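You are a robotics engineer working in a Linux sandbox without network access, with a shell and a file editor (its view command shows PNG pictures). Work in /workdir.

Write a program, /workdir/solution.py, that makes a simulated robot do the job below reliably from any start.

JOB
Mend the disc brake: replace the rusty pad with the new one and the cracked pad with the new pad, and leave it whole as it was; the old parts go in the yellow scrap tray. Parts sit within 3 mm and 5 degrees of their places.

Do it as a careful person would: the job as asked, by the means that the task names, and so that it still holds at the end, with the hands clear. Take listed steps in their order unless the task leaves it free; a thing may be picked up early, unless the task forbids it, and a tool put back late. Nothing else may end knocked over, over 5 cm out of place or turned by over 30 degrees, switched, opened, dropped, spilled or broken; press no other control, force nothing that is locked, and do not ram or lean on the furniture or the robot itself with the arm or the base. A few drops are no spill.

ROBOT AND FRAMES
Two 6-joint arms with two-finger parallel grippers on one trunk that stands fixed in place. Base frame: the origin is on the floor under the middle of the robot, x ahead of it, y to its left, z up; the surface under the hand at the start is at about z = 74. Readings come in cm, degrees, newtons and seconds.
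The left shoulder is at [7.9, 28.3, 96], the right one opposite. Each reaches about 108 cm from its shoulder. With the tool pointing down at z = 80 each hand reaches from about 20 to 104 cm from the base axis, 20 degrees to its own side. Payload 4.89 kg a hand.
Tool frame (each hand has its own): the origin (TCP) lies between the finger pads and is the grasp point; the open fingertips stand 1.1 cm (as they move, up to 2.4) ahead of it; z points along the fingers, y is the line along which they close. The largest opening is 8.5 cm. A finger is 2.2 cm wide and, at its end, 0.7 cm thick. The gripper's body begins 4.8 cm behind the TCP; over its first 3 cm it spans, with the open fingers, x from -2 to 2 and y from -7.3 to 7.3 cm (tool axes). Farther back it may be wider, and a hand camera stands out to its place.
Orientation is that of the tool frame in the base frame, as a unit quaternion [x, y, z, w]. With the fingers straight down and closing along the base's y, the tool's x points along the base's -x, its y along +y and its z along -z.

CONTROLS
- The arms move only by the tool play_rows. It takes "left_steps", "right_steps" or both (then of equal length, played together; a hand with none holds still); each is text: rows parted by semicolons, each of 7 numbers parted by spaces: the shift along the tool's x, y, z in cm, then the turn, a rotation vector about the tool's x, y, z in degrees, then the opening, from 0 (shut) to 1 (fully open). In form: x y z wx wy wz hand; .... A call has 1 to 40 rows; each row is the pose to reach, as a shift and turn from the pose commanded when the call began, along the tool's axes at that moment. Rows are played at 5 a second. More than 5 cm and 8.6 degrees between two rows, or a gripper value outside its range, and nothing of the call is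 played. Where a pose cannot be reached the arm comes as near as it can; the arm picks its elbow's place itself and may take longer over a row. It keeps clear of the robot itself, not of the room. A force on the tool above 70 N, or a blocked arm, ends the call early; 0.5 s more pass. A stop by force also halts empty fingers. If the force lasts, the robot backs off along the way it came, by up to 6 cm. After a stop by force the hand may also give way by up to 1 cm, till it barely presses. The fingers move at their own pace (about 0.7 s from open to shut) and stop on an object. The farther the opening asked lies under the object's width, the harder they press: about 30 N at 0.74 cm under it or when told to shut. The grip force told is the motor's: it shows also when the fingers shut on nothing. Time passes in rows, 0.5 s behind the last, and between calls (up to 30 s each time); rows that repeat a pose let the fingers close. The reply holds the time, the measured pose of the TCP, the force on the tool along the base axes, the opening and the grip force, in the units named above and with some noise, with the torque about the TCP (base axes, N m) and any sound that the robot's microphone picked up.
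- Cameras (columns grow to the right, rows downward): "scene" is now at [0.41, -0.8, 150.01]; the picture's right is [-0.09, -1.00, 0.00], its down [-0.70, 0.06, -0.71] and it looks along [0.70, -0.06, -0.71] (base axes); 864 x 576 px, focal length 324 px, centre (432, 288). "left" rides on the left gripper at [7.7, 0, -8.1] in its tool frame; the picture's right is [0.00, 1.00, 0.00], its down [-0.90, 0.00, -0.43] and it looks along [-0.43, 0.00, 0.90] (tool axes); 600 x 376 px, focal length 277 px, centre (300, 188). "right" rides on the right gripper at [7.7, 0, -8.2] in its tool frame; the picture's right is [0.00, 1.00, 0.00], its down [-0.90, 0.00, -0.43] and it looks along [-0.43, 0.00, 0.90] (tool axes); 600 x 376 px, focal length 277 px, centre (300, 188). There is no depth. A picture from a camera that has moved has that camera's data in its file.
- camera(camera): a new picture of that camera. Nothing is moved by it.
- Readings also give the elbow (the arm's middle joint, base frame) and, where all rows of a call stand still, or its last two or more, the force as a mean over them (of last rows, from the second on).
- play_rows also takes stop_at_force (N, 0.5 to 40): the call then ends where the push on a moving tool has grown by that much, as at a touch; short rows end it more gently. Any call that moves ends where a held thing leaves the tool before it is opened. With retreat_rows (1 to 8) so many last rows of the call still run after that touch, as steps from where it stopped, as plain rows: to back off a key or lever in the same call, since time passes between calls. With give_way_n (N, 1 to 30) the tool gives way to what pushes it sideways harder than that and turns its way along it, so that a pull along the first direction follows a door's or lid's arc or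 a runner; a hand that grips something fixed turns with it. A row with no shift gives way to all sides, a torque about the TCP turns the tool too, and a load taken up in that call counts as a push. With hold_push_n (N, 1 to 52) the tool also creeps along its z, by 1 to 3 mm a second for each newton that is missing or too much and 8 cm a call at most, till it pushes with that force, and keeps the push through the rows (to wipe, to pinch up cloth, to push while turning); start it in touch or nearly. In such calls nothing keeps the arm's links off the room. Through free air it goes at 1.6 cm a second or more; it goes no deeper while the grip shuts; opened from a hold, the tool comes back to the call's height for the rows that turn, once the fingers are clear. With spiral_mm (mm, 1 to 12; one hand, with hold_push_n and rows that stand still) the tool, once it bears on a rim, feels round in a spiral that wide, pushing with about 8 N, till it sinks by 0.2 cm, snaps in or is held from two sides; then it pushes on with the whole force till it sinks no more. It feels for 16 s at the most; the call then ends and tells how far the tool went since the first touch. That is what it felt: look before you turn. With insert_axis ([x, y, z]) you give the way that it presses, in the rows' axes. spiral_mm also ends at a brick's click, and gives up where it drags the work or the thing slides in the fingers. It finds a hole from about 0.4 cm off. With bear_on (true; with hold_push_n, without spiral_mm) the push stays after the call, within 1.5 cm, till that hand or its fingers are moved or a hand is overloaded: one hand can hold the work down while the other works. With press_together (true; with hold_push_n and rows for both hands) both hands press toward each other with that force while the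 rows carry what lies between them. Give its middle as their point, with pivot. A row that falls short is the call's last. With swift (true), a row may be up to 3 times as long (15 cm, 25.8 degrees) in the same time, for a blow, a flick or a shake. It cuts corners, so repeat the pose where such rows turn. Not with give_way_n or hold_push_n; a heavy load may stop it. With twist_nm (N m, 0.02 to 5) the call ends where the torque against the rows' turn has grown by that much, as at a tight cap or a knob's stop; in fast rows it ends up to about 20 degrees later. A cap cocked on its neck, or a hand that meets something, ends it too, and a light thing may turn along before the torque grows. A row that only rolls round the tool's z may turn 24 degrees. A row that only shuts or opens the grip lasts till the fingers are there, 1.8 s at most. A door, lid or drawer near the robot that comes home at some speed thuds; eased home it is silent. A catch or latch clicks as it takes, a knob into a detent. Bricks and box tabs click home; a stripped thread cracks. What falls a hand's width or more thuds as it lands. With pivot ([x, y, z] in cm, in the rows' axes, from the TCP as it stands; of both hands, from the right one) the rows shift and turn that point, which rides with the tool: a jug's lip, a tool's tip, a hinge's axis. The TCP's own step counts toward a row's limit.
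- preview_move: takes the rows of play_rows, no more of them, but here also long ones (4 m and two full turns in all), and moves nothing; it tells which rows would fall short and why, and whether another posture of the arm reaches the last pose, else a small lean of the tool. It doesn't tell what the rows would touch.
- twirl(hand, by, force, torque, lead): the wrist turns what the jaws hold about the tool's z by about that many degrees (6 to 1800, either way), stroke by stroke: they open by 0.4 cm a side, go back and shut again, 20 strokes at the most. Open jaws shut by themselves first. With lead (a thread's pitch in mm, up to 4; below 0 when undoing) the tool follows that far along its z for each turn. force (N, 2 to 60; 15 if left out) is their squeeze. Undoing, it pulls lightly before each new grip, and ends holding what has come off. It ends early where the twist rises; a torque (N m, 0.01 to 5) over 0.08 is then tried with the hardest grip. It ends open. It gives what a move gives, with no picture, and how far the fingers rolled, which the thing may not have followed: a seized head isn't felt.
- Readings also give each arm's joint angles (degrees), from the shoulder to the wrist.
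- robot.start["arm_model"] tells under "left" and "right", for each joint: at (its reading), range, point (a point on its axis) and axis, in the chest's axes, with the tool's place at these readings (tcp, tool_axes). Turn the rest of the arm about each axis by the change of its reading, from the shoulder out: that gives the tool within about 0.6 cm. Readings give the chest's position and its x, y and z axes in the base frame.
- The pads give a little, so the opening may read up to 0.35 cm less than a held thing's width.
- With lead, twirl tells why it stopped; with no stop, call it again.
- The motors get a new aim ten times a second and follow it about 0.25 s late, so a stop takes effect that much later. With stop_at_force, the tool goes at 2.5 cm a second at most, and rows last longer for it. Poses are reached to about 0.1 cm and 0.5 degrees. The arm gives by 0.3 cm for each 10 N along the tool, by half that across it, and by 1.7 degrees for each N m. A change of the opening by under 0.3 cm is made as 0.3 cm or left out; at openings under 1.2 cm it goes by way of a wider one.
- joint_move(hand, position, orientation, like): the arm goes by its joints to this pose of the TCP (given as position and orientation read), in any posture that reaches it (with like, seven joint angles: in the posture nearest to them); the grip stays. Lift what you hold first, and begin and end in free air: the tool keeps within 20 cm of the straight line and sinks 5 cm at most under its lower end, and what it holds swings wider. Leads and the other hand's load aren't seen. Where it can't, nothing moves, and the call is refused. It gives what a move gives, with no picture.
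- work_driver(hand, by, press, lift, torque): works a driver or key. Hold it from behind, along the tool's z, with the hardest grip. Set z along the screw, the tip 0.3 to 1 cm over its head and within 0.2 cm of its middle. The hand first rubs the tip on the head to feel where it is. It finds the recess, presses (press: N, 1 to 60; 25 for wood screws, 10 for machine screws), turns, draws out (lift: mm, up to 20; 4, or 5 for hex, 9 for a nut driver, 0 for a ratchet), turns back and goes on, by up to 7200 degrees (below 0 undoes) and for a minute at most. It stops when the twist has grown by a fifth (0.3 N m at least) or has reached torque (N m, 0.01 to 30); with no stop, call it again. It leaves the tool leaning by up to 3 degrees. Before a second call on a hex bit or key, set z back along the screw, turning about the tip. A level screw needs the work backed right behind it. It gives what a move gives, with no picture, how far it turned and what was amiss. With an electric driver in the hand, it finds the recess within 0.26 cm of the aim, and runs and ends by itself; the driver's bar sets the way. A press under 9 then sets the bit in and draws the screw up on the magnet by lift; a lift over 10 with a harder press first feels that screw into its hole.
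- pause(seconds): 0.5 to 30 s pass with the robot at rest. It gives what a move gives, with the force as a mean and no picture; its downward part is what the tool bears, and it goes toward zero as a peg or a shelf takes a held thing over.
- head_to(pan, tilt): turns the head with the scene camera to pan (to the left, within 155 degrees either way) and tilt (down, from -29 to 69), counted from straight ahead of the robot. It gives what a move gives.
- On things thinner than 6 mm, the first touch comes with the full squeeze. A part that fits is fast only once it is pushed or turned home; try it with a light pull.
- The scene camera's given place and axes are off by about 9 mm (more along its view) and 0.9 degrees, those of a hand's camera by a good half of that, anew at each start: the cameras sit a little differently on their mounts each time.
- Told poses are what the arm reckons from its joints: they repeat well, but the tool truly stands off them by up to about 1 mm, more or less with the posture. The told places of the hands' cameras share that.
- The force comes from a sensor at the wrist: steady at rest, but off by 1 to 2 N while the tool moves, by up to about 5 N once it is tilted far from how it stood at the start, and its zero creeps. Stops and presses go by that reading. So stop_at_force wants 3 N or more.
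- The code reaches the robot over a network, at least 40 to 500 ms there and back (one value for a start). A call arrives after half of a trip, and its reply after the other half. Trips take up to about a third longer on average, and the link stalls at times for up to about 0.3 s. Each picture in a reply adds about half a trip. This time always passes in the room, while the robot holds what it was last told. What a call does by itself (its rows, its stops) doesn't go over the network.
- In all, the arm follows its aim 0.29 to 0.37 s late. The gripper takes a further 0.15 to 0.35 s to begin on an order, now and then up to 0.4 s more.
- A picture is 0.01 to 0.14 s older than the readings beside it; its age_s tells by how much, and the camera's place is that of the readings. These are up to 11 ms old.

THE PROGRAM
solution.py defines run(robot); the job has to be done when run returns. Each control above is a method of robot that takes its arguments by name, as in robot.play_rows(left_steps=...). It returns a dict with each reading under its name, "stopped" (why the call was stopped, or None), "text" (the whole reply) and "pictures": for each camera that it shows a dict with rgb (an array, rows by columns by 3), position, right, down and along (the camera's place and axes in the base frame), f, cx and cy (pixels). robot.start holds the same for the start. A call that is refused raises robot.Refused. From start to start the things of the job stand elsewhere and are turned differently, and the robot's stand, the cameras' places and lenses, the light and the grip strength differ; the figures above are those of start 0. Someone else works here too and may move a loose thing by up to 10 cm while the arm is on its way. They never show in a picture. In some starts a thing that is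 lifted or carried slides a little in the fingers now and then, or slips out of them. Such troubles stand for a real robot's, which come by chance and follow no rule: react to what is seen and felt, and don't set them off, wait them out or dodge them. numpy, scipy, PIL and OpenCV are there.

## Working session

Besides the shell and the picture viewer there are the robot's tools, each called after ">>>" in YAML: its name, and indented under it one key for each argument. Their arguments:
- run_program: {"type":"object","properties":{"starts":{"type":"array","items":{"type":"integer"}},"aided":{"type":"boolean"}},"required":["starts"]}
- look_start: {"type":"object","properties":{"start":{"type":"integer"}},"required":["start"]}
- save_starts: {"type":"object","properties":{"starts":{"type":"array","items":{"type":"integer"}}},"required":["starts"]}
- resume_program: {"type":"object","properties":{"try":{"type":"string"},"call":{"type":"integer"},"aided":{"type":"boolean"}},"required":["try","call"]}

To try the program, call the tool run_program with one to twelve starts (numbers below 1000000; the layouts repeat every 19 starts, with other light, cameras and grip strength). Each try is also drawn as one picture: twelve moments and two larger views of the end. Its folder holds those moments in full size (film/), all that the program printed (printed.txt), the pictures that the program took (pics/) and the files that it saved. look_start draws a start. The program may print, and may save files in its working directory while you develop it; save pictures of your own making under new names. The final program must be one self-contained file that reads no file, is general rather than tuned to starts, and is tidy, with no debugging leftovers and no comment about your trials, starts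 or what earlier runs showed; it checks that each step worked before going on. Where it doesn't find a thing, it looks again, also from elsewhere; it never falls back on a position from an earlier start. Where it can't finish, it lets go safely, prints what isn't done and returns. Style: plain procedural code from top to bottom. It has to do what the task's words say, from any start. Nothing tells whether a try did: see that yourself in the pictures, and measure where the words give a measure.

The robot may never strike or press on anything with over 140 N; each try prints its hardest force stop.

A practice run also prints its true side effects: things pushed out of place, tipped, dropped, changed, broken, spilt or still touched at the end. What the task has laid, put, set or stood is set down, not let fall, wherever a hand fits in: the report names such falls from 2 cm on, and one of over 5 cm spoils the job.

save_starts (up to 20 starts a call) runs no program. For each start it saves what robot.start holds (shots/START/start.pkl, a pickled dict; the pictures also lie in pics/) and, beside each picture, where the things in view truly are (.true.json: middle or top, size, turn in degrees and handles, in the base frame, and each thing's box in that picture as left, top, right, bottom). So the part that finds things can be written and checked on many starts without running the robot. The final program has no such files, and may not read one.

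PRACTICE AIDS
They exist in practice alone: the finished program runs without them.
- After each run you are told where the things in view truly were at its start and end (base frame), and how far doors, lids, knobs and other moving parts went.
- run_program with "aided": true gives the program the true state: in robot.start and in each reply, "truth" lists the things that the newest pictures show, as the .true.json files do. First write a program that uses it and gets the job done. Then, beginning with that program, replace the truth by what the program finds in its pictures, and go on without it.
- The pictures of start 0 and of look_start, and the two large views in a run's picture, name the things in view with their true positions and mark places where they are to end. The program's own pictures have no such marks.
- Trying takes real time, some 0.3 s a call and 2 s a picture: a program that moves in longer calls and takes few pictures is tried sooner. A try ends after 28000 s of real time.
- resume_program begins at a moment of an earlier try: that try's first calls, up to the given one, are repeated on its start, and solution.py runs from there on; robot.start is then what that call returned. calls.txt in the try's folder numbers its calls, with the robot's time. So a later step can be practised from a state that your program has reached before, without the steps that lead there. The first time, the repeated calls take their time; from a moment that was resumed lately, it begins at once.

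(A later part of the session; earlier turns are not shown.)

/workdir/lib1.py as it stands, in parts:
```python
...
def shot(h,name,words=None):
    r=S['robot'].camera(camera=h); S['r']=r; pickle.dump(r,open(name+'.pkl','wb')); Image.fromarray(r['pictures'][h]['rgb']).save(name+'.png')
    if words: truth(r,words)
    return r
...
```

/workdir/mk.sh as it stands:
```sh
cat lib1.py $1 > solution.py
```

>>> run_program:
  starts: [0,1,2,3,4,5,6,7,8,9,10,11]
  aided: true

```text
start 0: the program crashed; ended at 6 s after 3 calls; force stops 0; side effects: none; picture: runs/007_start0/film.png
truly, at the start (base frame, cm): red brake caliper middle [79.2, 14.1, 78.6], turned 84.0 degrees; new pad middle [81.5, 30.4, 78.9], turned 90.0 degrees; new pad middle [81.5, 24.6, 78.9], turned -90.0 degrees; pad spring middle [79.2, 14.1, 83.4], turned -96.0 degrees; pad pin middle [77.2, 13.5, 82.4], turned -96.0 degrees; pad pin middle [81.1, 13.1, 82.4], turned -96.0 degrees; rusty pad middle [79.4, 15.4, 81.1], turned 84.0 degrees; cracked pad middle [79.1, 12.7, 81.1], turned -96.0 degrees; yellow scrap tray top [73.6, -23.2, 74.4], turned -83.0 degrees; yellow scrap tray middle [73.6, -23.2, 75.5], turned -83.0 degrees; dowel pin middle [69.0, -42.0, 75.9], turned -90.0 degrees; relief plunger middle [74.0, -42.0, 75.6], turned -90.0 degrees; dowel pin middle [69.0, -46.0, 75.9], turned -90.0 degrees; relief spring middle [74.0, -46.0, 75.8], turned -90.0 degrees; idler spindle middle [69.0, -50.5, 76.2], turned -90.0 degrees; drive gear middle [74.0, -50.5, 78.2], turned -90.0 degrees
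truly, at the end (base frame, cm): red brake caliper middle [79.2, 14.1, 78.6], turned 84.0 degrees; new pad middle [81.5, 30.4, 78.9], turned 90.0 degrees; new pad middle [81.5, 24.6, 78.9], turned -90.0 degrees; pad spring middle [79.2, 14.1, 83.4], turned -96.0 degrees; pad pin middle [77.2, 13.5, 82.4], turned -96.0 degrees; pad pin middle [81.1, 13.1, 82.4], turned -96.0 degrees; rusty pad middle [79.4, 15.4, 81.1], turned 84.0 degrees; cracked pad middle [79.1, 12.7, 81.1], turned -96.0 degrees; yellow scrap tray top [73.6, -23.2, 74.4], turned -83.0 degrees; dowel pin middle [69.0, -46.0, 75.9], turned -90.0 degrees; dowel pin middle [69.0, -42.0, 75.9], turned -90.0 degrees; idler spindle middle [69.0, -50.5, 76.2], turned -90.0 degrees; drive gear middle [74.0, -50.5, 78.2], turned -90.0 degrees; relief spring middle [74.0, -46.0, 75.8], turned -90.0 degrees; relief plunger middle [74.0, -42.0, 75.6], turned -90.0 degrees
Traceback (most recent call last):
  File "solution.py", line 63, in run
    r=look('left',c,30,ori(0,0,0),'L0'); T,a=caliper(r); c=at(T,0,0,80)
  File "solution.py", line 50, in look
    go(h,np.array(target)-R@(CAM+ALONG*dist),R,o=o,hold=3)
    ~~^^^^^^^^^^^^^^^^^^^^^^^^^^^^^^^^^^^^^^^^^^^^^^^^^^^^
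  File "solution.py", line 26, in go
    p0,R0=pose(h); w=Rot.from_matrix(R@R0.T).as_rotvec(degrees=True)
          ~~~~^^^
  File "solution.py", line 11, in pose
    def pose(h): return np.array(S['r'][h+'_position']),Rot.from_quat(S['r'][h+'_orientation']).as_matrix()
                                 ~~~~~~^^^^^^^^^^^^^^^
KeyError: 'left_position'

start 1: the program crashed; ended at 5 s after 3 calls; force stops 0; side effects: none; picture: runs/007_start1/film.png
truly, at the start (base frame, cm): red brake caliper middle [83.8, 12.2, 78.6], turned 111.0 degrees; new pad middle [81.5, 30.4, 78.9], turned 90.0 degrees; new pad middle [81.5, 24.6, 78.9], turned -90.0 degrees; pad spring middle [83.8, 12.2, 83.4], turned -69.0 degrees; pad pin middle [82.2, 10.8, 82.4], turned -69.0 degrees; rusty pad middle [83.3, 13.5, 81.1], turned 111.0 degrees; cracked pad middle [84.3, 10.9, 81.1], turned -69.0 degrees; yellow scrap tray top [85.4, -6.9, 74.4], turned -92.0 degrees
truly, at the end (base frame, cm): red brake caliper middle [83.8, 12.2, 78.6], turned 111.0 degrees; new pad middle [81.5, 30.4, 78.9], turned 90.0 degrees; new pad middle [81.5, 24.6, 78.9], turned -90.0 degrees; pad spring middle [83.8, 12.2, 83.4], turned -69.0 degrees; pad pin middle [82.2, 10.8, 82.4], turned -69.0 degrees; pad pin middle [86.0, 12.2, 82.4], turned -69.0 degrees; rusty pad middle [83.3, 13.5, 81.1], turned 111.0 degrees; cracked pad middle [84.3, 10.9, 81.1], turned -69.0 degrees; yellow scrap tray top [85.4, -6.9, 74.4], turned -92.0 degrees; dowel pin middle [69.0, -46.0, 75.9], turned -90.0 degrees; dowel pin middle [69.0, -42.0, 75.9], turned -90.0 degrees; idler spindle middle [69.0, -50.5, 76.2], turned -90.0 degrees; drive gear middle [74.0, -50.5, 78.2], turned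 -90.0 degrees; relief spring middle [74.0, -46.0, 75.8], turned -90.0 degrees; relief plunger middle [74.0, -42.0, 75.6], turned -90.0 degrees
Traceback (most recent call last):
  File "solution.py", line 63, in run
    r=look('left',c,30,ori(0,0,0),'L0'); T,a=caliper(r); c=at(T,0,0,80)
  File "solution.py", line 50, in look
    go(h,np.array(target)-R@(CAM+ALONG*dist),R,o=o,hold=3)
    ~~^^^^^^^^^^^^^^^^^^^^^^^^^^^^^^^^^^^^^^^^^^^^^^^^^^^^
  File "solution.py", line 26, in go
    p0,R0=pose(h); w=Rot.from_matrix(R@R0.T).as_rotvec(degrees=True)
          ~~~~^^^
  File "solution.py", line 11, in pose
    def pose(h): return np.array(S['r'][h+'_position']),Rot.from_quat(S['r'][h+'_orientation']).as_matrix()
                                 ~~~~~~^^^^^^^^^^^^^^^
KeyError: 'left_position'

start 2: the program crashed; ended at 7 s after 3 calls; force stops 0; side effects: none; picture: runs/007_start2/film.png
truly, at the start (base frame, cm): red brake caliper middle [83.8, 13.0, 78.6], turned 69.0 degrees; new pad middle [86.5, 30.4, 78.9], turned 90.0 degrees; new pad middle [86.5, 24.6, 78.9], turned -90.0 degrees; pad spring middle [83.8, 13.0, 83.4], turned -111.0 degrees; pad pin middle [81.7, 13.0, 82.4], turned -111.0 degrees; pad pin middle [85.4, 11.5, 82.4], turned -111.0 degrees; rusty pad middle [84.3, 14.3, 81.1], turned 69.0 degrees; cracked pad middle [83.3, 11.7, 81.1], turned -111.0 degrees; yellow scrap tray top [89.5, -20.6, 74.4], turned -59.0 degrees; yellow scrap tray middle [89.5, -20.6, 75.5], turned -59.0 degrees; dowel pin middle [74.0, -42.0, 75.9], turned -90.0 degrees; relief plunger middle [79.0, -42.0, 75.6], turned -90.0 degrees; dowel pin middle [74.0, -46.0, 75.9], turned -90.0 degrees; relief spring middle [79.0, -46.0, 75.8], turned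 -90.0 degrees
truly, at the end (base frame, cm): red brake caliper middle [83.8, 13.0, 78.6], turned 69.0 degrees; new pad middle [86.5, 30.4, 78.9], turned 90.0 degrees; new pad middle [86.5, 24.6, 78.9], turned -90.0 degrees; pad spring middle [83.8, 13.0, 83.4], turned -111.0 degrees; pad pin middle [81.7, 13.0, 82.4], turned -111.0 degrees; pad pin middle [85.4, 11.5, 82.4], turned -111.0 degrees; rusty pad middle [84.3, 14.3, 81.1], turned 69.0 degrees; cracked pad middle [83.3, 11.7, 81.1], turned -111.0 degrees; yellow scrap tray top [89.5, -20.6, 74.4], turned -59.0 degrees; dowel pin middle [74.0, -46.0, 75.9], turned -90.0 degrees; dowel pin middle [74.0, -42.0, 75.9], turned -90.0 degrees; idler spindle middle [74.0, -50.5, 76.2], turned -90.0 degrees; drive gear middle [79.0, -50.5, 78.2], turned -90.0 degrees; relief spring middle [79.0, -46.0, 75.8], turned -90.0 degrees; relief plunger middle [79.0, -42.0, 75.6], turned -90.0 degrees
Traceback (most recent call last):
  File "solution.py", line 63, in run
    r=look('left',c,30,ori(0,0,0),'L0'); T,a=caliper(r); c=at(T,0,0,80)
  File "solution.py", line 50, in look
    go(h,np.array(target)-R@(CAM+ALONG*dist),R,o=o,hold=3)
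    ~~^^^^^^^^^^^^^^^^^^^^^^^^^^^^^^^^^^^^^^^^^^^^^^^^^^^^
  File "solution.py", line 26, in go
    p0,R0=pose(h); w=Rot.from_matrix(R@R0.T).as_rotvec(degrees=True)
          ~~~~^^^
  File "solution.py", line 11, in pose
    def pose(h): return np.array(S['r'][h+'_position']),Rot.from_quat(S['r'][h+'_orientation']).as_matrix()
                                 ~~~~~~^^^^^^^^^^^^^^^
KeyError: 'left_position'

start 3: the program crashed; ended at 5 s after 3 calls; force stops 0; side effects: none; picture: runs/007_start3/film.png
truly, at the start (base frame, cm): red brake caliper middle [77.1, -4.9, 78.6], turned 94.0 degrees; new pad middle [81.5, 15.4, 78.9], turned 90.0 degrees; new pad middle [81.5, 9.6, 78.9], turned -90.0 degrees; pad spring middle [77.1, -4.9, 83.4], turned -86.0 degrees; pad pin middle [75.2, -5.8, 82.4], turned -86.0 degrees; pad pin middle [79.2, -5.5, 82.4], turned -86.0 degrees; rusty pad middle [77.0, -3.5, 81.1], turned 94.0 degrees; cracked pad middle [77.2, -6.3, 81.1], turned -86.0 degrees; yellow scrap tray top [75.4, -35.5, 74.4], turned -84.0 degrees; yellow scrap tray middle [75.4, -35.5, 75.5], turned -84.0 degrees
truly, at the end (base frame, cm): red brake caliper middle [77.1, -4.9, 78.6], turned 94.0 degrees; new pad middle [81.5, 15.4, 78.9], turned 90.0 degrees; new pad middle [81.5, 9.6, 78.9], turned -90.0 degrees; pad spring middle [77.1, -4.9, 83.4], turned -86.0 degrees; pad pin middle [75.2, -5.8, 82.4], turned -86.0 degrees; pad pin middle [79.2, -5.5, 82.4], turned -86.0 degrees; rusty pad middle [77.0, -3.5, 81.1], turned 94.0 degrees; cracked pad middle [77.2, -6.3, 81.1], turned -86.0 degrees; yellow scrap tray top [75.4, -35.5, 74.4], turned -84.0 degrees; dowel pin middle [69.0, -57.0, 75.9], turned -90.0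 degrees; dowel pin middle [69.0, -61.0, 75.9], turned -90.0 degrees; relief plunger middle [74.0, -57.0, 75.6], turned -90.0 degrees; idler spindle middle [69.0, -65.5, 76.2], turned -90.0 degrees; yellow scrap tray middle [75.4, -35.5, 75.5], turned -84.0 degrees; relief spring middle [74.0, -61.0, 75.8], turned -90.0 degrees; drive gear middle [74.0, -65.5, 78.2], turned -90.0 degrees
Traceback (most recent call last):
  File "solution.py", line 63, in run
    r=look('left',c,30,ori(0,0,0),'L0'); T,a=caliper(r); c=at(T,0,0,80)
  File "solution.py", line 50, in look
    go(h,np.array(target)-R@(CAM+ALONG*dist),R,o=o,hold=3)
    ~~^^^^^^^^^^^^^^^^^^^^^^^^^^^^^^^^^^^^^^^^^^^^^^^^^^^^
  File "solution.py", line 26, in go
    p0,R0=pose(h); w=Rot.from_matrix(R@R0.T).as_rotvec(degrees=True)
          ~~~~^^^
  File "solution.py", line 11, in pose
    def pose(h): return np.array(S['r'][h+'_position']),Rot.from_quat(S['r'][h+'_orientation']).as_matrix()
                                 ~~~~~~^^^^^^^^^^^^^^^
KeyError: 'left_position'

start 4: the program crashed; ended at 5 s after 3 calls; force stops 0; side effects: none; picture: runs/007_start4/film.png
truly, at the start (base frame, cm): red brake caliper middle [82.6, 3.1, 78.6], turned 96.0 degrees; new pad middle [81.5, 25.4, 78.9], turned 90.0 degrees; new pad middle [81.5, 19.6, 78.9], turned -90.0 degrees; pad spring middle [82.6, 3.1, 83.4], turned -84.0 degrees; pad pin middle [80.6, 2.1, 82.4], turned -84.0 degrees; pad pin middle [84.6, 2.5, 82.4], turned -84.0 degrees; rusty pad middle [82.4, 4.5, 81.1], turned 96.0 degrees; cracked pad middle [82.7, 1.7, 81.1], turned -84.0 degrees; yellow scrap tray top [70.6, -19.9, 74.4], turned -90.0 degrees; yellow scrap tray middle [70.6, -19.9, 75.5], turned -90.0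 degrees
truly, at the end (base frame, cm): red brake caliper middle [82.6, 3.1, 78.6], turned 96.0 degrees; new pad middle [81.5, 25.4, 78.9], turned 90.0 degrees; new pad middle [81.5, 19.6, 78.9], turned -90.0 degrees; pad spring middle [82.6, 3.1, 83.4], turned -84.0 degrees; pad pin middle [80.6, 2.1, 82.4], turned -84.0 degrees; rusty pad middle [82.4, 4.5, 81.1], turned 96.0 degrees; cracked pad middle [82.7, 1.7, 81.1], turned -84.0 degrees; yellow scrap tray top [70.6, -19.9, 74.4], turned -90.0 degrees; dowel pin middle [69.0, -47.0, 75.9], turned -90.0 degrees; dowel pin middle [69.0, -51.0, 75.9], turned -90.0 degrees; idler spindle middle [69.0, -55.5, 76.2], turned -90.0 degrees; relief plunger middle [74.0, -47.0, 75.6], turned -90.0 degrees; drive gear middle [74.0, -55.5, 78.2], turned -90.0 degrees; relief spring middle [74.0, -51.0, 75.8], turned -90.0 degrees
Traceback (most recent call last):
  File "solution.py", line 63, in run
    r=look('left',c,30,ori(0,0,0),'L0'); T,a=caliper(r); c=at(T,0,0,80)
  File "solution.py", line 50, in look
    go(h,np.array(target)-R@(CAM+ALONG*dist),R,o=o,hold=3)
    ~~^^^^^^^^^^^^^^^^^^^^^^^^^^^^^^^^^^^^^^^^^^^^^^^^^^^^
  File "solution.py", line 26, in go
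    p0,R0=pose(h); w=Rot.from_matrix(R@R0.T).as_rotvec(degrees=True)
          ~~~~^^^
  File "solution.py", line 11, in pose
    def pose(h): return np.array(S['r'][h+'_position']),Rot.from_quat(S['r'][h+'_orientation']).as_matrix()
                                 ~~~~~~^^^^^^^^^^^^^^^
KeyError: 'left_position'

start 5: the program crashed; ended at 7 s after 3 calls; force stops 0; side effects: none; picture: runs/007_start5/film.png
truly, at the start (base frame, cm): red brake caliper middle [83.4, -0.9, 78.6], turned 112.0 degrees; new pad middle [81.5, 20.4, 78.9], turned 90.0 degrees; new pad middle [81.5, 14.6, 78.9], turned -90.0 degrees; pad spring middle [83.4, -0.9, 83.4], turned -68.0 degrees; pad pin middle [81.8, -2.4, 82.4], turned -68.0 degrees; rusty pad middle [82.9, 0.4, 81.1], turned 112.0 degrees; cracked pad middle [83.9, -2.2, 81.1], turned -68.0 degrees; yellow scrap tray top [73.0, -28.1, 74.4], turned -89.0 degrees; yellow scrap tray middle [73.0, -28.1, 75.5], turned -89.0 degrees; dowel pin middle [69.0, -52.0, 75.9], turned -90.0 degrees; relief plunger middle [74.0, -52.0, 75.6], turned -90.0 degrees
truly, at the end (base frame, cm): red brake caliper middle [83.4, -0.9, 78.6], turned 112.0 degrees; new pad middle [81.5, 20.4, 78.9], turned 90.0 degrees; new pad middle [81.5, 14.6, 78.9], turned -90.0 degrees; pad spring middle [83.4, -0.9, 83.4], turned -68.0 degrees; pad pin middle [81.8, -2.4, 82.4], turned -68.0 degrees; pad pin middle [85.5, -0.9, 82.4], turned -68.0 degrees; rusty pad middle [82.9, 0.4, 81.1], turned 112.0 degrees; cracked pad middle [83.9, -2.2, 81.1], turned -68.0 degrees; yellow scrap tray top [73.0, -28.1, 74.4], turned -89.0 degrees; dowel pin middle [69.0, -52.0, 75.9], turned -90.0 degrees; dowel pin middle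 [69.0, -56.0, 75.9], turned -90.0 degrees; idler spindle middle [69.0, -60.5, 76.2], turned -90.0 degrees; relief plunger middle [74.0, -52.0, 75.6], turned -90.0 degrees; relief spring middle [74.0, -56.0, 75.8], turned -90.0 degrees; drive gear middle [74.0, -60.5, 78.2], turned -90.0 degrees; yellow scrap tray middle [73.0, -28.1, 75.5], turned -89.0 degrees
Traceback (most recent call last):
  File "solution.py", line 63, in run
    r=look('left',c,30,ori(0,0,0),'L0'); T,a=caliper(r); c=at(T,0,0,80)
  File "solution.py", line 50, in look
    go(h,np.array(target)-R@(CAM+ALONG*dist),R,o=o,hold=3)
    ~~^^^^^^^^^^^^^^^^^^^^^^^^^^^^^^^^^^^^^^^^^^^^^^^^^^^^
  File "solution.py", line 26, in go
    p0,R0=pose(h); w=Rot.from_matrix(R@R0.T).as_rotvec(degrees=True)
          ~~~~^^^
  File "solution.py", line 11, in pose
    def pose(h): return np.array(S['r'][h+'_position']),Rot.from_quat(S['r'][h+'_orientation']).as_matrix()
                                 ~~~~~~^^^^^^^^^^^^^^^
KeyError: 'left_position'

start 6: the program crashed; ended at 6 s after 3 calls; force stops 0; side effects: none; picture: runs/007_start6/film.png
truly, at the start (base frame, cm): red brake caliper middle [84.4, 11.5, 78.6], turned 71.0 degrees; new pad middle [86.5, 30.4, 78.9], turned 90.0 degrees; new pad middle [86.5, 24.6, 78.9], turned -90.0 degrees; pad spring middle [84.4, 11.5, 83.4], turned -109.0 degrees; pad pin middle [82.3, 11.4, 82.4], turned -109.0 degrees; pad pin middle [86.0, 10.2, 82.4], turned -109.0 degrees; rusty pad middle [84.9, 12.8, 81.1], turned 71.0 degrees; cracked pad middle [84.0, 10.2, 81.1], turned -109.0 degrees; yellow scrap tray top [86.2, -21.8, 74.4], turned -94.0 degrees; dowel pin middle [74.0, -42.0, 75.9], turned -90.0 degrees; yellow scrap tray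 middle [86.2, -21.8, 75.5], turned -94.0 degrees; relief plunger middle [79.0, -42.0, 75.6], turned -90.0 degrees; dowel pin middle [74.0, -46.0, 75.9], turned -90.0 degrees; relief spring middle [79.0, -46.0, 75.8], turned -90.0 degrees; idler spindle middle [74.0, -50.5, 76.2], turned -90.0 degrees
truly, at the end (base frame, cm): red brake caliper middle [84.4, 11.5, 78.6], turned 71.0 degrees; new pad middle [86.5, 30.4, 78.9], turned 90.0 degrees; new pad middle [86.5, 24.6, 78.9], turned -90.0 degrees; pad spring middle [84.4, 11.5, 83.4], turned -109.0 degrees; pad pin middle [82.3, 11.4, 82.4], turned -109.0 degrees; pad pin middle [86.0, 10.2, 82.4], turned -109.0 degrees; rusty pad middle [84.9, 12.8, 81.1], turned 71.0 degrees; cracked pad middle [84.0, 10.2, 81.1], turned -109.0 degrees; yellow scrap tray top [86.2, -21.8, 74.4], turned -94.0 degrees; dowel pin middle [74.0, -46.0, 75.9], turned -90.0 degrees; dowel pin middle [74.0, -42.0, 75.9], turned -90.0 degrees; idler spindle middle [74.0, -50.5, 76.2], turned -90.0 degrees; drive gear middle [79.0, -50.5, 78.2], turned -90.0 degrees; relief spring middle [79.0, -46.0, 75.8], turned -90.0 degrees; relief plunger middle [79.0, -42.0, 75.6], turned -90.0 degrees
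Traceback (most recent call last):
  File "solution.py", line 63, in run
    r=look('left',c,30,ori(0,0,0),'L0'); T,a=caliper(r); c=at(T,0,0,80)
  File "solution.py", line 50, in look
    go(h,np.array(target)-R@(CAM+ALONG*dist),R,o=o,hold=3)
    ~~^^^^^^^^^^^^^^^^^^^^^^^^^^^^^^^^^^^^^^^^^^^^^^^^^^^^
  File "solution.py", line 26, in go
    p0,R0=pose(h); w=Rot.from_matrix(R@R0.T).as_rotvec(degrees=True)
          ~~~~^^^
  File "solution.py", line 11, in pose
    def pose(h): return np.array(S['r'][h+'_position']),Rot.from_quat(S['r'][h+'_orientation']).as_matrix()
                                 ~~~~~~^^^^^^^^^^^^^^^
KeyError: 'left_position'

start 7: the program crashed; ended at 5 s after 3 calls; force stops 0; side effects: none; picture: runs/007_start7/film.png
truly, at the start (base frame, cm): red brake caliper middle [85.5, 15.6, 78.6], turned 83.0 degrees; new pad middle [81.5, 35.4, 78.9], turned 90.0 degrees; new pad middle [81.5, 29.6, 78.9], turned -90.0 degrees; pad spring middle [85.5, 15.6, 83.4], turned -97.0 degrees; pad pin middle [83.5, 15.0, 82.4], turned -97.0 degrees; rusty pad middle [85.7, 17.0, 81.1], turned 83.0 degrees; cracked pad middle [85.4, 14.2, 81.1], turned -97.0 degrees; yellow scrap tray top [84.6, -10.0, 74.4], turned -71.0 degrees; dowel pin middle [69.0, -37.0, 75.9], turned -90.0 degrees; yellow scrap tray middle [84.6, -10.0, 75.5], turned -71.0 degrees; relief plunger middle [74.0, -37.0, 75.6], turned -90.0 degrees; dowel pin middle [69.0, -41.0, 75.9], turned -90.0 degrees; relief spring middle [74.0, -41.0, 75.8], turned -90.0 degrees
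truly, at the end (base frame, cm): red brake caliper middle [85.5, 15.6, 78.6], turned 83.0 degrees; new pad middle [81.5, 35.4, 78.9], turned 90.0 degrees; new pad middle [81.5, 29.6, 78.9], turned -90.0 degrees; pad spring middle [85.5, 15.6, 83.4], turned -97.0 degrees; pad pin middle [83.5, 15.0, 82.4], turned -97.0 degrees; rusty pad middle [85.7, 17.0, 81.1], turned 83.0 degrees; cracked pad middle [85.4, 14.2, 81.1], turned -97.0 degrees; yellow scrap tray top [84.6, -10.0, 74.4], turned -71.0 degrees; idler spindle middle [69.0, -45.5, 76.2], turned -90.0 degrees; dowel pin middle [69.0, -41.0, 75.9], turned -90.0 degrees; dowel pin middle [69.0, -37.0, 75.9], turned -90.0 degrees; drive gear middle [74.0, -45.5, 78.2], turned -90.0 degrees; relief spring middle [74.0, -41.0, 75.8], turned -90.0 degrees; relief plunger middle [74.0, -37.0, 75.6], turned -90.0 degrees
Traceback (most recent call last):
  File "solution.py", line 63, in run
    r=look('left',c,30,ori(0,0,0),'L0'); T,a=caliper(r); c=at(T,0,0,80)
  File "solution.py", line 50, in look
    go(h,np.array(target)-R@(CAM+ALONG*dist),R,o=o,hold=3)
    ~~^^^^^^^^^^^^^^^^^^^^^^^^^^^^^^^^^^^^^^^^^^^^^^^^^^^^
  File "solution.py", line 26, in go
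    p0,R0=pose(h); w=Rot.from_matrix(R@R0.T).as_rotvec(degrees=True)
          ~~~~^^^
  File "solution.py", line 11, in pose
    def pose(h): return np.array(S['r'][h+'_position']),Rot.from_quat(S['r'][h+'_orientation']).as_matrix()
                                 ~~~~~~^^^^^^^^^^^^^^^
KeyError: 'left_position'

start 8: the program crashed; ended at 5 s after 3 calls; force stops 0; side effects: none; picture: runs/007_start8/film.png
truly, at the start (base frame, cm): red brake caliper middle [83.5, -9.6, 78.6], turned 53.0 degrees; new pad middle [81.5, 15.4, 78.9], turned 90.0 degrees; new pad middle [81.5, 9.6, 78.9], turned -90.0 degrees; pad spring middle [83.5, -9.6, 83.4], turned -127.0 degrees; pad pin middle [81.4, -9.0, 82.4], turned -127.0 degrees; pad pin middle [84.6, -11.5, 82.4], turned -127.0 degrees; rusty pad middle [84.3, -8.5, 81.1], turned 53.0 degrees; cracked pad middle [82.7, -10.7, 81.1], turned -127.0 degrees; yellow scrap tray top [85.2, -35.4, 74.4], turned -99.0 degrees; dowel pin middle [69.0, -57.0, 75.9], turned -90.0 degrees; dowel pin middle [69.0, -61.0, 75.9], turned -90.0 degrees; relief plunger middle [74.0, -57.0, 75.6], turned -90.0 degrees; relief spring middle [74.0, -61.0, 75.8], turned -90.0 degrees; idler spindle middle [69.0, -65.5, 76.2], turned -90.0 degrees; drive gear middle [74.0, -65.5, 78.2], turned -90.0 degrees; yellow scrap tray middle [85.2, -35.4, 75.5], turned -99.0 degrees
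truly, at the end (base frame, cm): red brake caliper middle [83.5, -9.6, 78.6], turned 53.0 degrees; new pad middle [81.5, 15.4, 78.9], turned 90.0 degrees; new pad middle [81.5, 9.6, 78.9], turned -90.0 degrees; pad spring middle [83.5, -9.6, 83.4], turned -127.0 degrees; pad pin middle [81.4, -9.0, 82.4], turned -127.0 degrees; pad pin middle [84.6, -11.5, 82.4], turned -127.0 degrees; rusty pad middle [84.3, -8.5, 81.1], turned 53.0 degrees; cracked pad middle [82.7, -10.7, 81.1], turned -127.0 degrees; yellow scrap tray top [85.2, -35.4, 74.4], turned -99.0 degrees; dowel pin middle [69.0, -57.0, 75.9], turned -90.0 degrees; dowel pin middle [69.0, -61.0, 75.9], turned -90.0 degrees; relief plunger middle [74.0, -57.0, 75.6], turned -90.0 degrees; idler spindle middle [69.0, -65.5, 76.2], turned -90.0 degrees; relief spring middle [74.0, -61.0, 75.8], turned -90.0 degrees; drive gear middle [74.0, -65.5, 78.2], turned -90.0 degrees
Traceback (most recent call last):
  File "solution.py", line 63, in run
    r=look('left',c,30,ori(0,0,0),'L0'); T,a=caliper(r); c=at(T,0,0,80)
  File "solution.py", line 50, in look
    go(h,np.array(target)-R@(CAM+ALONG*dist),R,o=o,hold=3)
    ~~^^^^^^^^^^^^^^^^^^^^^^^^^^^^^^^^^^^^^^^^^^^^^^^^^^^^
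  File "solution.py", line 26, in go
    p0,R0=pose(h); w=Rot.from_matrix(R@R0.T).as_rotvec(degrees=True)
          ~~~~^^^
  File "solution.py", line 11, in pose
    def pose(h): return np.array(S['r'][h+'_position']),Rot.from_quat(S['r'][h+'_orientation']).as_matrix()
                                 ~~~~~~^^^^^^^^^^^^^^^
KeyError: 'left_position'

start 9: the program crashed; ended at 5 s after 3 calls; force stops 0; side effects: none; picture: runs/007_start9/film.png
truly, at the start (base frame, cm): red brake caliper middle [85.7, 13.9, 78.6], turned 47.0 degrees; new pad middle [86.5, 35.4, 78.9], turned 90.0 degrees; new pad middle [86.5, 29.6, 78.9], turned -90.0 degrees; pad spring middle [85.7, 13.9, 83.4], turned -133.0 degrees; pad pin middle [83.7, 14.7, 82.4], turned -133.0 degrees; pad pin middle [86.6, 12.0, 82.4], turned -133.0 degrees; rusty pad middle [86.6, 14.9, 81.1], turned 47.0 degrees; cracked pad middle [84.7, 12.9, 81.1], turned -133.0 degrees; yellow scrap tray top [80.3, -16.5, 74.4], turned -76.0 degrees; yellow scrap tray middle [80.3, -16.5, 75.5], turned -76.0 degrees; dowel pin middle [74.0, -37.0, 75.9], turned -90.0 degrees
truly, at the end (base frame, cm): red brake caliper middle [85.7, 13.9, 78.6], turned 47.0 degrees; new pad middle [86.5, 35.4, 78.9], turned 90.0 degrees; new pad middle [86.5, 29.6, 78.9], turned -90.0 degrees; pad spring middle [85.7, 13.9, 83.4], turned -133.0 degrees; pad pin middle [83.7, 14.7, 82.4], turned -133.0 degrees; pad pin middle [86.6, 12.0, 82.4], turned -133.0 degrees; rusty pad middle [86.6, 14.9, 81.1], turned 47.0 degrees; cracked pad middle [84.7, 12.9, 81.1], turned -133.0 degrees; yellow scrap tray top [80.3, -16.5, 74.4], turned -76.0 degrees; idler spindle middle [74.0, -45.5, 76.2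], turned -90.0 degrees; dowel pin middle [74.0, -41.0, 75.9], turned -90.0 degrees; dowel pin middle [74.0, -37.0, 75.9], turned -90.0 degrees; drive gear middle [79.0, -45.5, 78.2], turned -90.0 degrees; relief spring middle [79.0, -41.0, 75.8], turned -90.0 degrees; relief plunger middle [79.0, -37.0, 75.6], turned -90.0 degrees
Traceback (most recent call last):
  File "solution.py", line 63, in run
    r=look('left',c,30,ori(0,0,0),'L0'); T,a=caliper(r); c=at(T,0,0,80)
  File "solution.py", line 50, in look
    go(h,np.array(target)-R@(CAM+ALONG*dist),R,o=o,hold=3)
    ~~^^^^^^^^^^^^^^^^^^^^^^^^^^^^^^^^^^^^^^^^^^^^^^^^^^^^
  File "solution.py", line 26, in go
    p0,R0=pose(h); w=Rot.from_matrix(R@R0.T).as_rotvec(degrees=True)
          ~~~~^^^
  File "solution.py", line 11, in pose
    def pose(h): return np.array(S['r'][h+'_position']),Rot.from_quat(S['r'][h+'_orientation']).as_matrix()
                                 ~~~~~~^^^^^^^^^^^^^^^
KeyError: 'left_position'

start 10: the program crashed; ended at 5 s after 3 calls; force stops 0; side effects: none; picture: runs/007_start10/film.png
truly, at the start (base frame, cm): red brake caliper middle [78.7, 11.4, 78.6], turned 84.0 degrees; new pad middle [81.5, 30.4, 78.9], turned 90.0 degrees; new pad middle [81.5, 24.6, 78.9], turned -90.0 degrees; pad spring middle [78.7, 11.4, 83.4], turned -96.0 degrees; pad pin middle [76.7, 10.8, 82.4], turned -96.0 degrees; pad pin middle [80.7, 10.4, 82.4], turned -96.0 degrees; rusty pad middle [78.9, 12.7, 81.1], turned 84.0 degrees; cracked pad middle [78.6, 10.0, 81.1], turned -96.0 degrees; yellow scrap tray top [84.2, -24.4, 74.4], turned -105.0 degrees; yellow scrap tray middle [84.2, -24.4, 75.5], turned -105.0 degrees; dowel pin middle [69.0, -42.0, 75.9],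 turned -90.0 degrees; relief plunger middle [74.0, -42.0, 75.6], turned -90.0 degrees; dowel pin middle [69.0, -46.0, 75.9], turned -90.0 degrees; relief spring middle [74.0, -46.0, 75.8], turned -90.0 degrees; idler spindle middle [69.0, -50.5, 76.2], turned -90.0 degrees; drive gear middle [74.0, -50.5, 78.2], turned -90.0 degrees
truly, at the end (base frame, cm): red brake caliper middle [78.7, 11.4, 78.6], turned 84.0 degrees; new pad middle [81.5, 30.4, 78.9], turned 90.0 degrees; new pad middle [81.5, 24.6, 78.9], turned -90.0 degrees; pad spring middle [78.7, 11.4, 83.4], turned -96.0 degrees; pad pin middle [76.7, 10.8, 82.4], turned -96.0 degrees; pad pin middle [80.7, 10.4, 82.4], turned -96.0 degrees; rusty pad middle [78.9, 12.7, 81.1], turned 84.0 degrees; cracked pad middle [78.6, 10.0, 81.1], turned -96.0 degrees; yellow scrap tray top [84.2, -24.4, 74.4], turned -105.0 degrees; dowel pin middle [69.0, -46.0, 75.9], turned -90.0 degrees; dowel pin middle [69.0, -42.0, 75.9], turned -90.0 degrees; idler spindle middle [69.0, -50.5, 76.2], turned -90.0 degrees; drive gear middle [74.0, -50.5, 78.2], turned -90.0 degrees; relief spring middle [74.0, -46.0, 75.8], turned -90.0 degrees; relief plunger middle [74.0, -42.0, 75.6], turned -90.0 degrees
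Traceback (most recent call last):
  File "solution.py", line 63, in run
    r=look('left',c,30,ori(0,0,0),'L0'); T,a=caliper(r); c=at(T,0,0,80)
  File "solution.py", line 50, in look
    go(h,np.array(target)-R@(CAM+ALONG*dist),R,o=o,hold=3)
    ~~^^^^^^^^^^^^^^^^^^^^^^^^^^^^^^^^^^^^^^^^^^^^^^^^^^^^
  File "solution.py", line 26, in go
    p0,R0=pose(h); w=Rot.from_matrix(R@R0.T).as_rotvec(degrees=True)
          ~~~~^^^
  File "solution.py", line 11, in pose
    def pose(h): return np.array(S['r'][h+'_position']),Rot.from_quat(S['r'][h+'_orientation']).as_matrix()
                                 ~~~~~~^^^^^^^^^^^^^^^
KeyError: 'left_position'

start 11: the program crashed; ended at 7 s after 3 calls; force stops 0; side effects: none; picture: runs/007_start11/film.png
truly, at the start (base frame, cm): red brake caliper middle [85.0, 5.3, 78.6], turned 105.0 degrees; new pad middle [81.5, 25.4, 78.9], turned 90.0 degrees; new pad middle [81.5, 19.6, 78.9], turned -90.0 degrees; pad spring middle [85.0, 5.3, 83.4], turned -75.0 degrees; pad pin middle [83.3, 4.0, 82.4], turned -75.0 degrees; pad pin middle [87.2, 5.1, 82.4], turned -75.0 degrees; rusty pad middle [84.7, 6.7, 81.1], turned 105.0 degrees; cracked pad middle [85.4, 4.0, 81.1], turned -75.0 degrees; yellow scrap tray top [82.2, -22.4, 74.4], turned -80.0 degrees
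truly, at the end (base frame, cm): red brake caliper middle [85.0, 5.3, 78.6], turned 105.0 degrees; new pad middle [81.5, 25.4, 78.9], turned 90.0 degrees; new pad middle [81.5, 19.6, 78.9], turned -90.0 degrees; pad spring middle [85.0, 5.3, 83.4], turned -75.0 degrees; pad pin middle [83.3, 4.0, 82.4], turned -75.0 degrees; pad pin middle [87.2, 5.1, 82.4], turned -75.0 degrees; rusty pad middle [84.7, 6.7, 81.1], turned 105.0 degrees; cracked pad middle [85.4, 4.0, 81.1], turned -75.0 degrees; yellow scrap tray top [82.2, -22.4, 74.4], turned -80.0 degrees; dowel pin middle [69.0, -47.0, 75.9], turned -90.0 degrees; dowel pin middle [69.0, -51.0, 75.9], turned -90.0 degrees; idler spindle middle [69.0, -55.5, 76.2], turned -90.0 degrees; relief plunger middle [74.0, -47.0, 75.6], turned -90.0 degrees; drive gear middle [74.0, -55.5, 78.2], turned -90.0 degrees; relief spring middle [74.0, -51.0, 75.8], turned -90.0 degrees
Traceback (most recent call last):
  File "solution.py", line 63, in run
    r=look('left',c,30,ori(0,0,0),'L0'); T,a=caliper(r); c=at(T,0,0,80)
  File "solution.py", line 50, in look
    go(h,np.array(target)-R@(CAM+ALONG*dist),R,o=o,hold=3)
    ~~^^^^^^^^^^^^^^^^^^^^^^^^^^^^^^^^^^^^^^^^^^^^^^^^^^^^
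  File "solution.py", line 26, in go
    p0,R0=pose(h); w=Rot.from_matrix(R@R0.T).as_rotvec(degrees=True)
          ~~~~^^^
  File "solution.py", line 11, in pose
    def pose(h): return np.array(S['r'][h+'_position']),Rot.from_quat(S['r'][h+'_orientation']).as_matrix()
                                 ~~~~~~^^^^^^^^^^^^^^^
KeyError: 'left_position'
```

```bash
cd /workdir; sed -i "s/r=S\['robot'\].camera(camera=h); S\['r'\]=r; pickle.dump(r,/r=S['robot'].camera(camera=h); r['readings']={k:v for k,v in S['r'].items() if k!='pictures'}; pickle.dump(r,/" lib1.py; sh mk.sh e5.py
```

```text
(no output)
```

>>> run_program:
  starts: [1]
  aided: true

```text
start 1: the program ran to its end; ended at 89 s after 44 calls; force stops 0; side effects: bp rig is still touched; bp pin a is still touched; picture: runs/008_start1/film.png
truly, at the start (base frame, cm): red brake caliper middle [83.8, 12.2, 78.6], turned 111.0 degrees; new pad middle [81.5, 30.4, 78.9], turned 90.0 degrees; new pad middle [81.5, 24.6, 78.9], turned -90.0 degrees; pad spring middle [83.8, 12.2, 83.4], turned -69.0 degrees; pad pin middle [82.2, 10.8, 82.4], turned -69.0 degrees; rusty pad middle [83.3, 13.5, 81.1], turned 111.0 degrees; cracked pad middle [84.3, 10.9, 81.1], turned -69.0 degrees; yellow scrap tray top [85.4, -6.9, 74.4], turned -92.0 degrees
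truly, at the end (base frame, cm): red brake caliper middle [83.9, 12.2, 78.6], turned 93.0 degrees; new pad middle [81.5, 30.4, 78.9], turned 90.0 degrees; new pad middle [81.5, 24.6, 78.9], turned -90.0 degrees; pad spring middle [83.9, 12.2, 83.4], turned -69.0 degrees; pad pin middle [82.7, 9.7, 82.4], turned 32.0 degrees; pad pin middle [86.0, 12.1, 82.4], turned -66.0 degrees; rusty pad middle [83.4, 13.5, 81.1], turned 111.0 degrees; cracked pad middle [84.4, 10.9, 81.1], turned -69.0 degrees; yellow scrap tray top [85.4, -6.9, 74.4], turned -92.0 degrees; yellow scrap tray middle [85.4, -6.9, 75.5], turned -92.0 degrees; brake leaflet middle [108.9, 8.3, 87.3], turned -94.0 degrees
press left t=52.6 [79.15, 11.45, 85.7] F [-5.6  0.3 32. ] T [0.25, 0.11, 0.1] open 0.0 34.2  []
grip right t=65.7 [83.44, 6.05, 83.81] F [0.8 1.7 0.7] T [-0.11, 0.11, -0.07] open 1.2 43.1  []
      pad pin [82.2, 10.8, 82.4] 156.0 90; pad pin [86.0, 12.2, 82.4] -67.0 90
[[2.1, 3.5, 0.6], [0.4, 5.6, 0.5], [2.0, 9.2, 0.4], [0.5, 11.5, 0.5], [1.1, 13.5, 0.6], [2.2, 15.5, 0.7], [1.2, 16.9, 0.1], [0.4, 16.8, 0.1], [0.6, 16.6, 0.3], [1.0, 17.0, 0.2], [-0.3, 17.1, 0.2], [0.4, 17.0, 0.7], [1.0, 17.1, -0.0], [0.6, 17.0, -0.0]]
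moved [ 0.07 -1.17 -0.02] Fv [17.0, 17.1, 17.0, 17.1, 17.0]
      pad pin [82.7, 9.7, 82.4] 32.0 90; pad pin [86.0, 12.1, 82.4] -66.0 90
```

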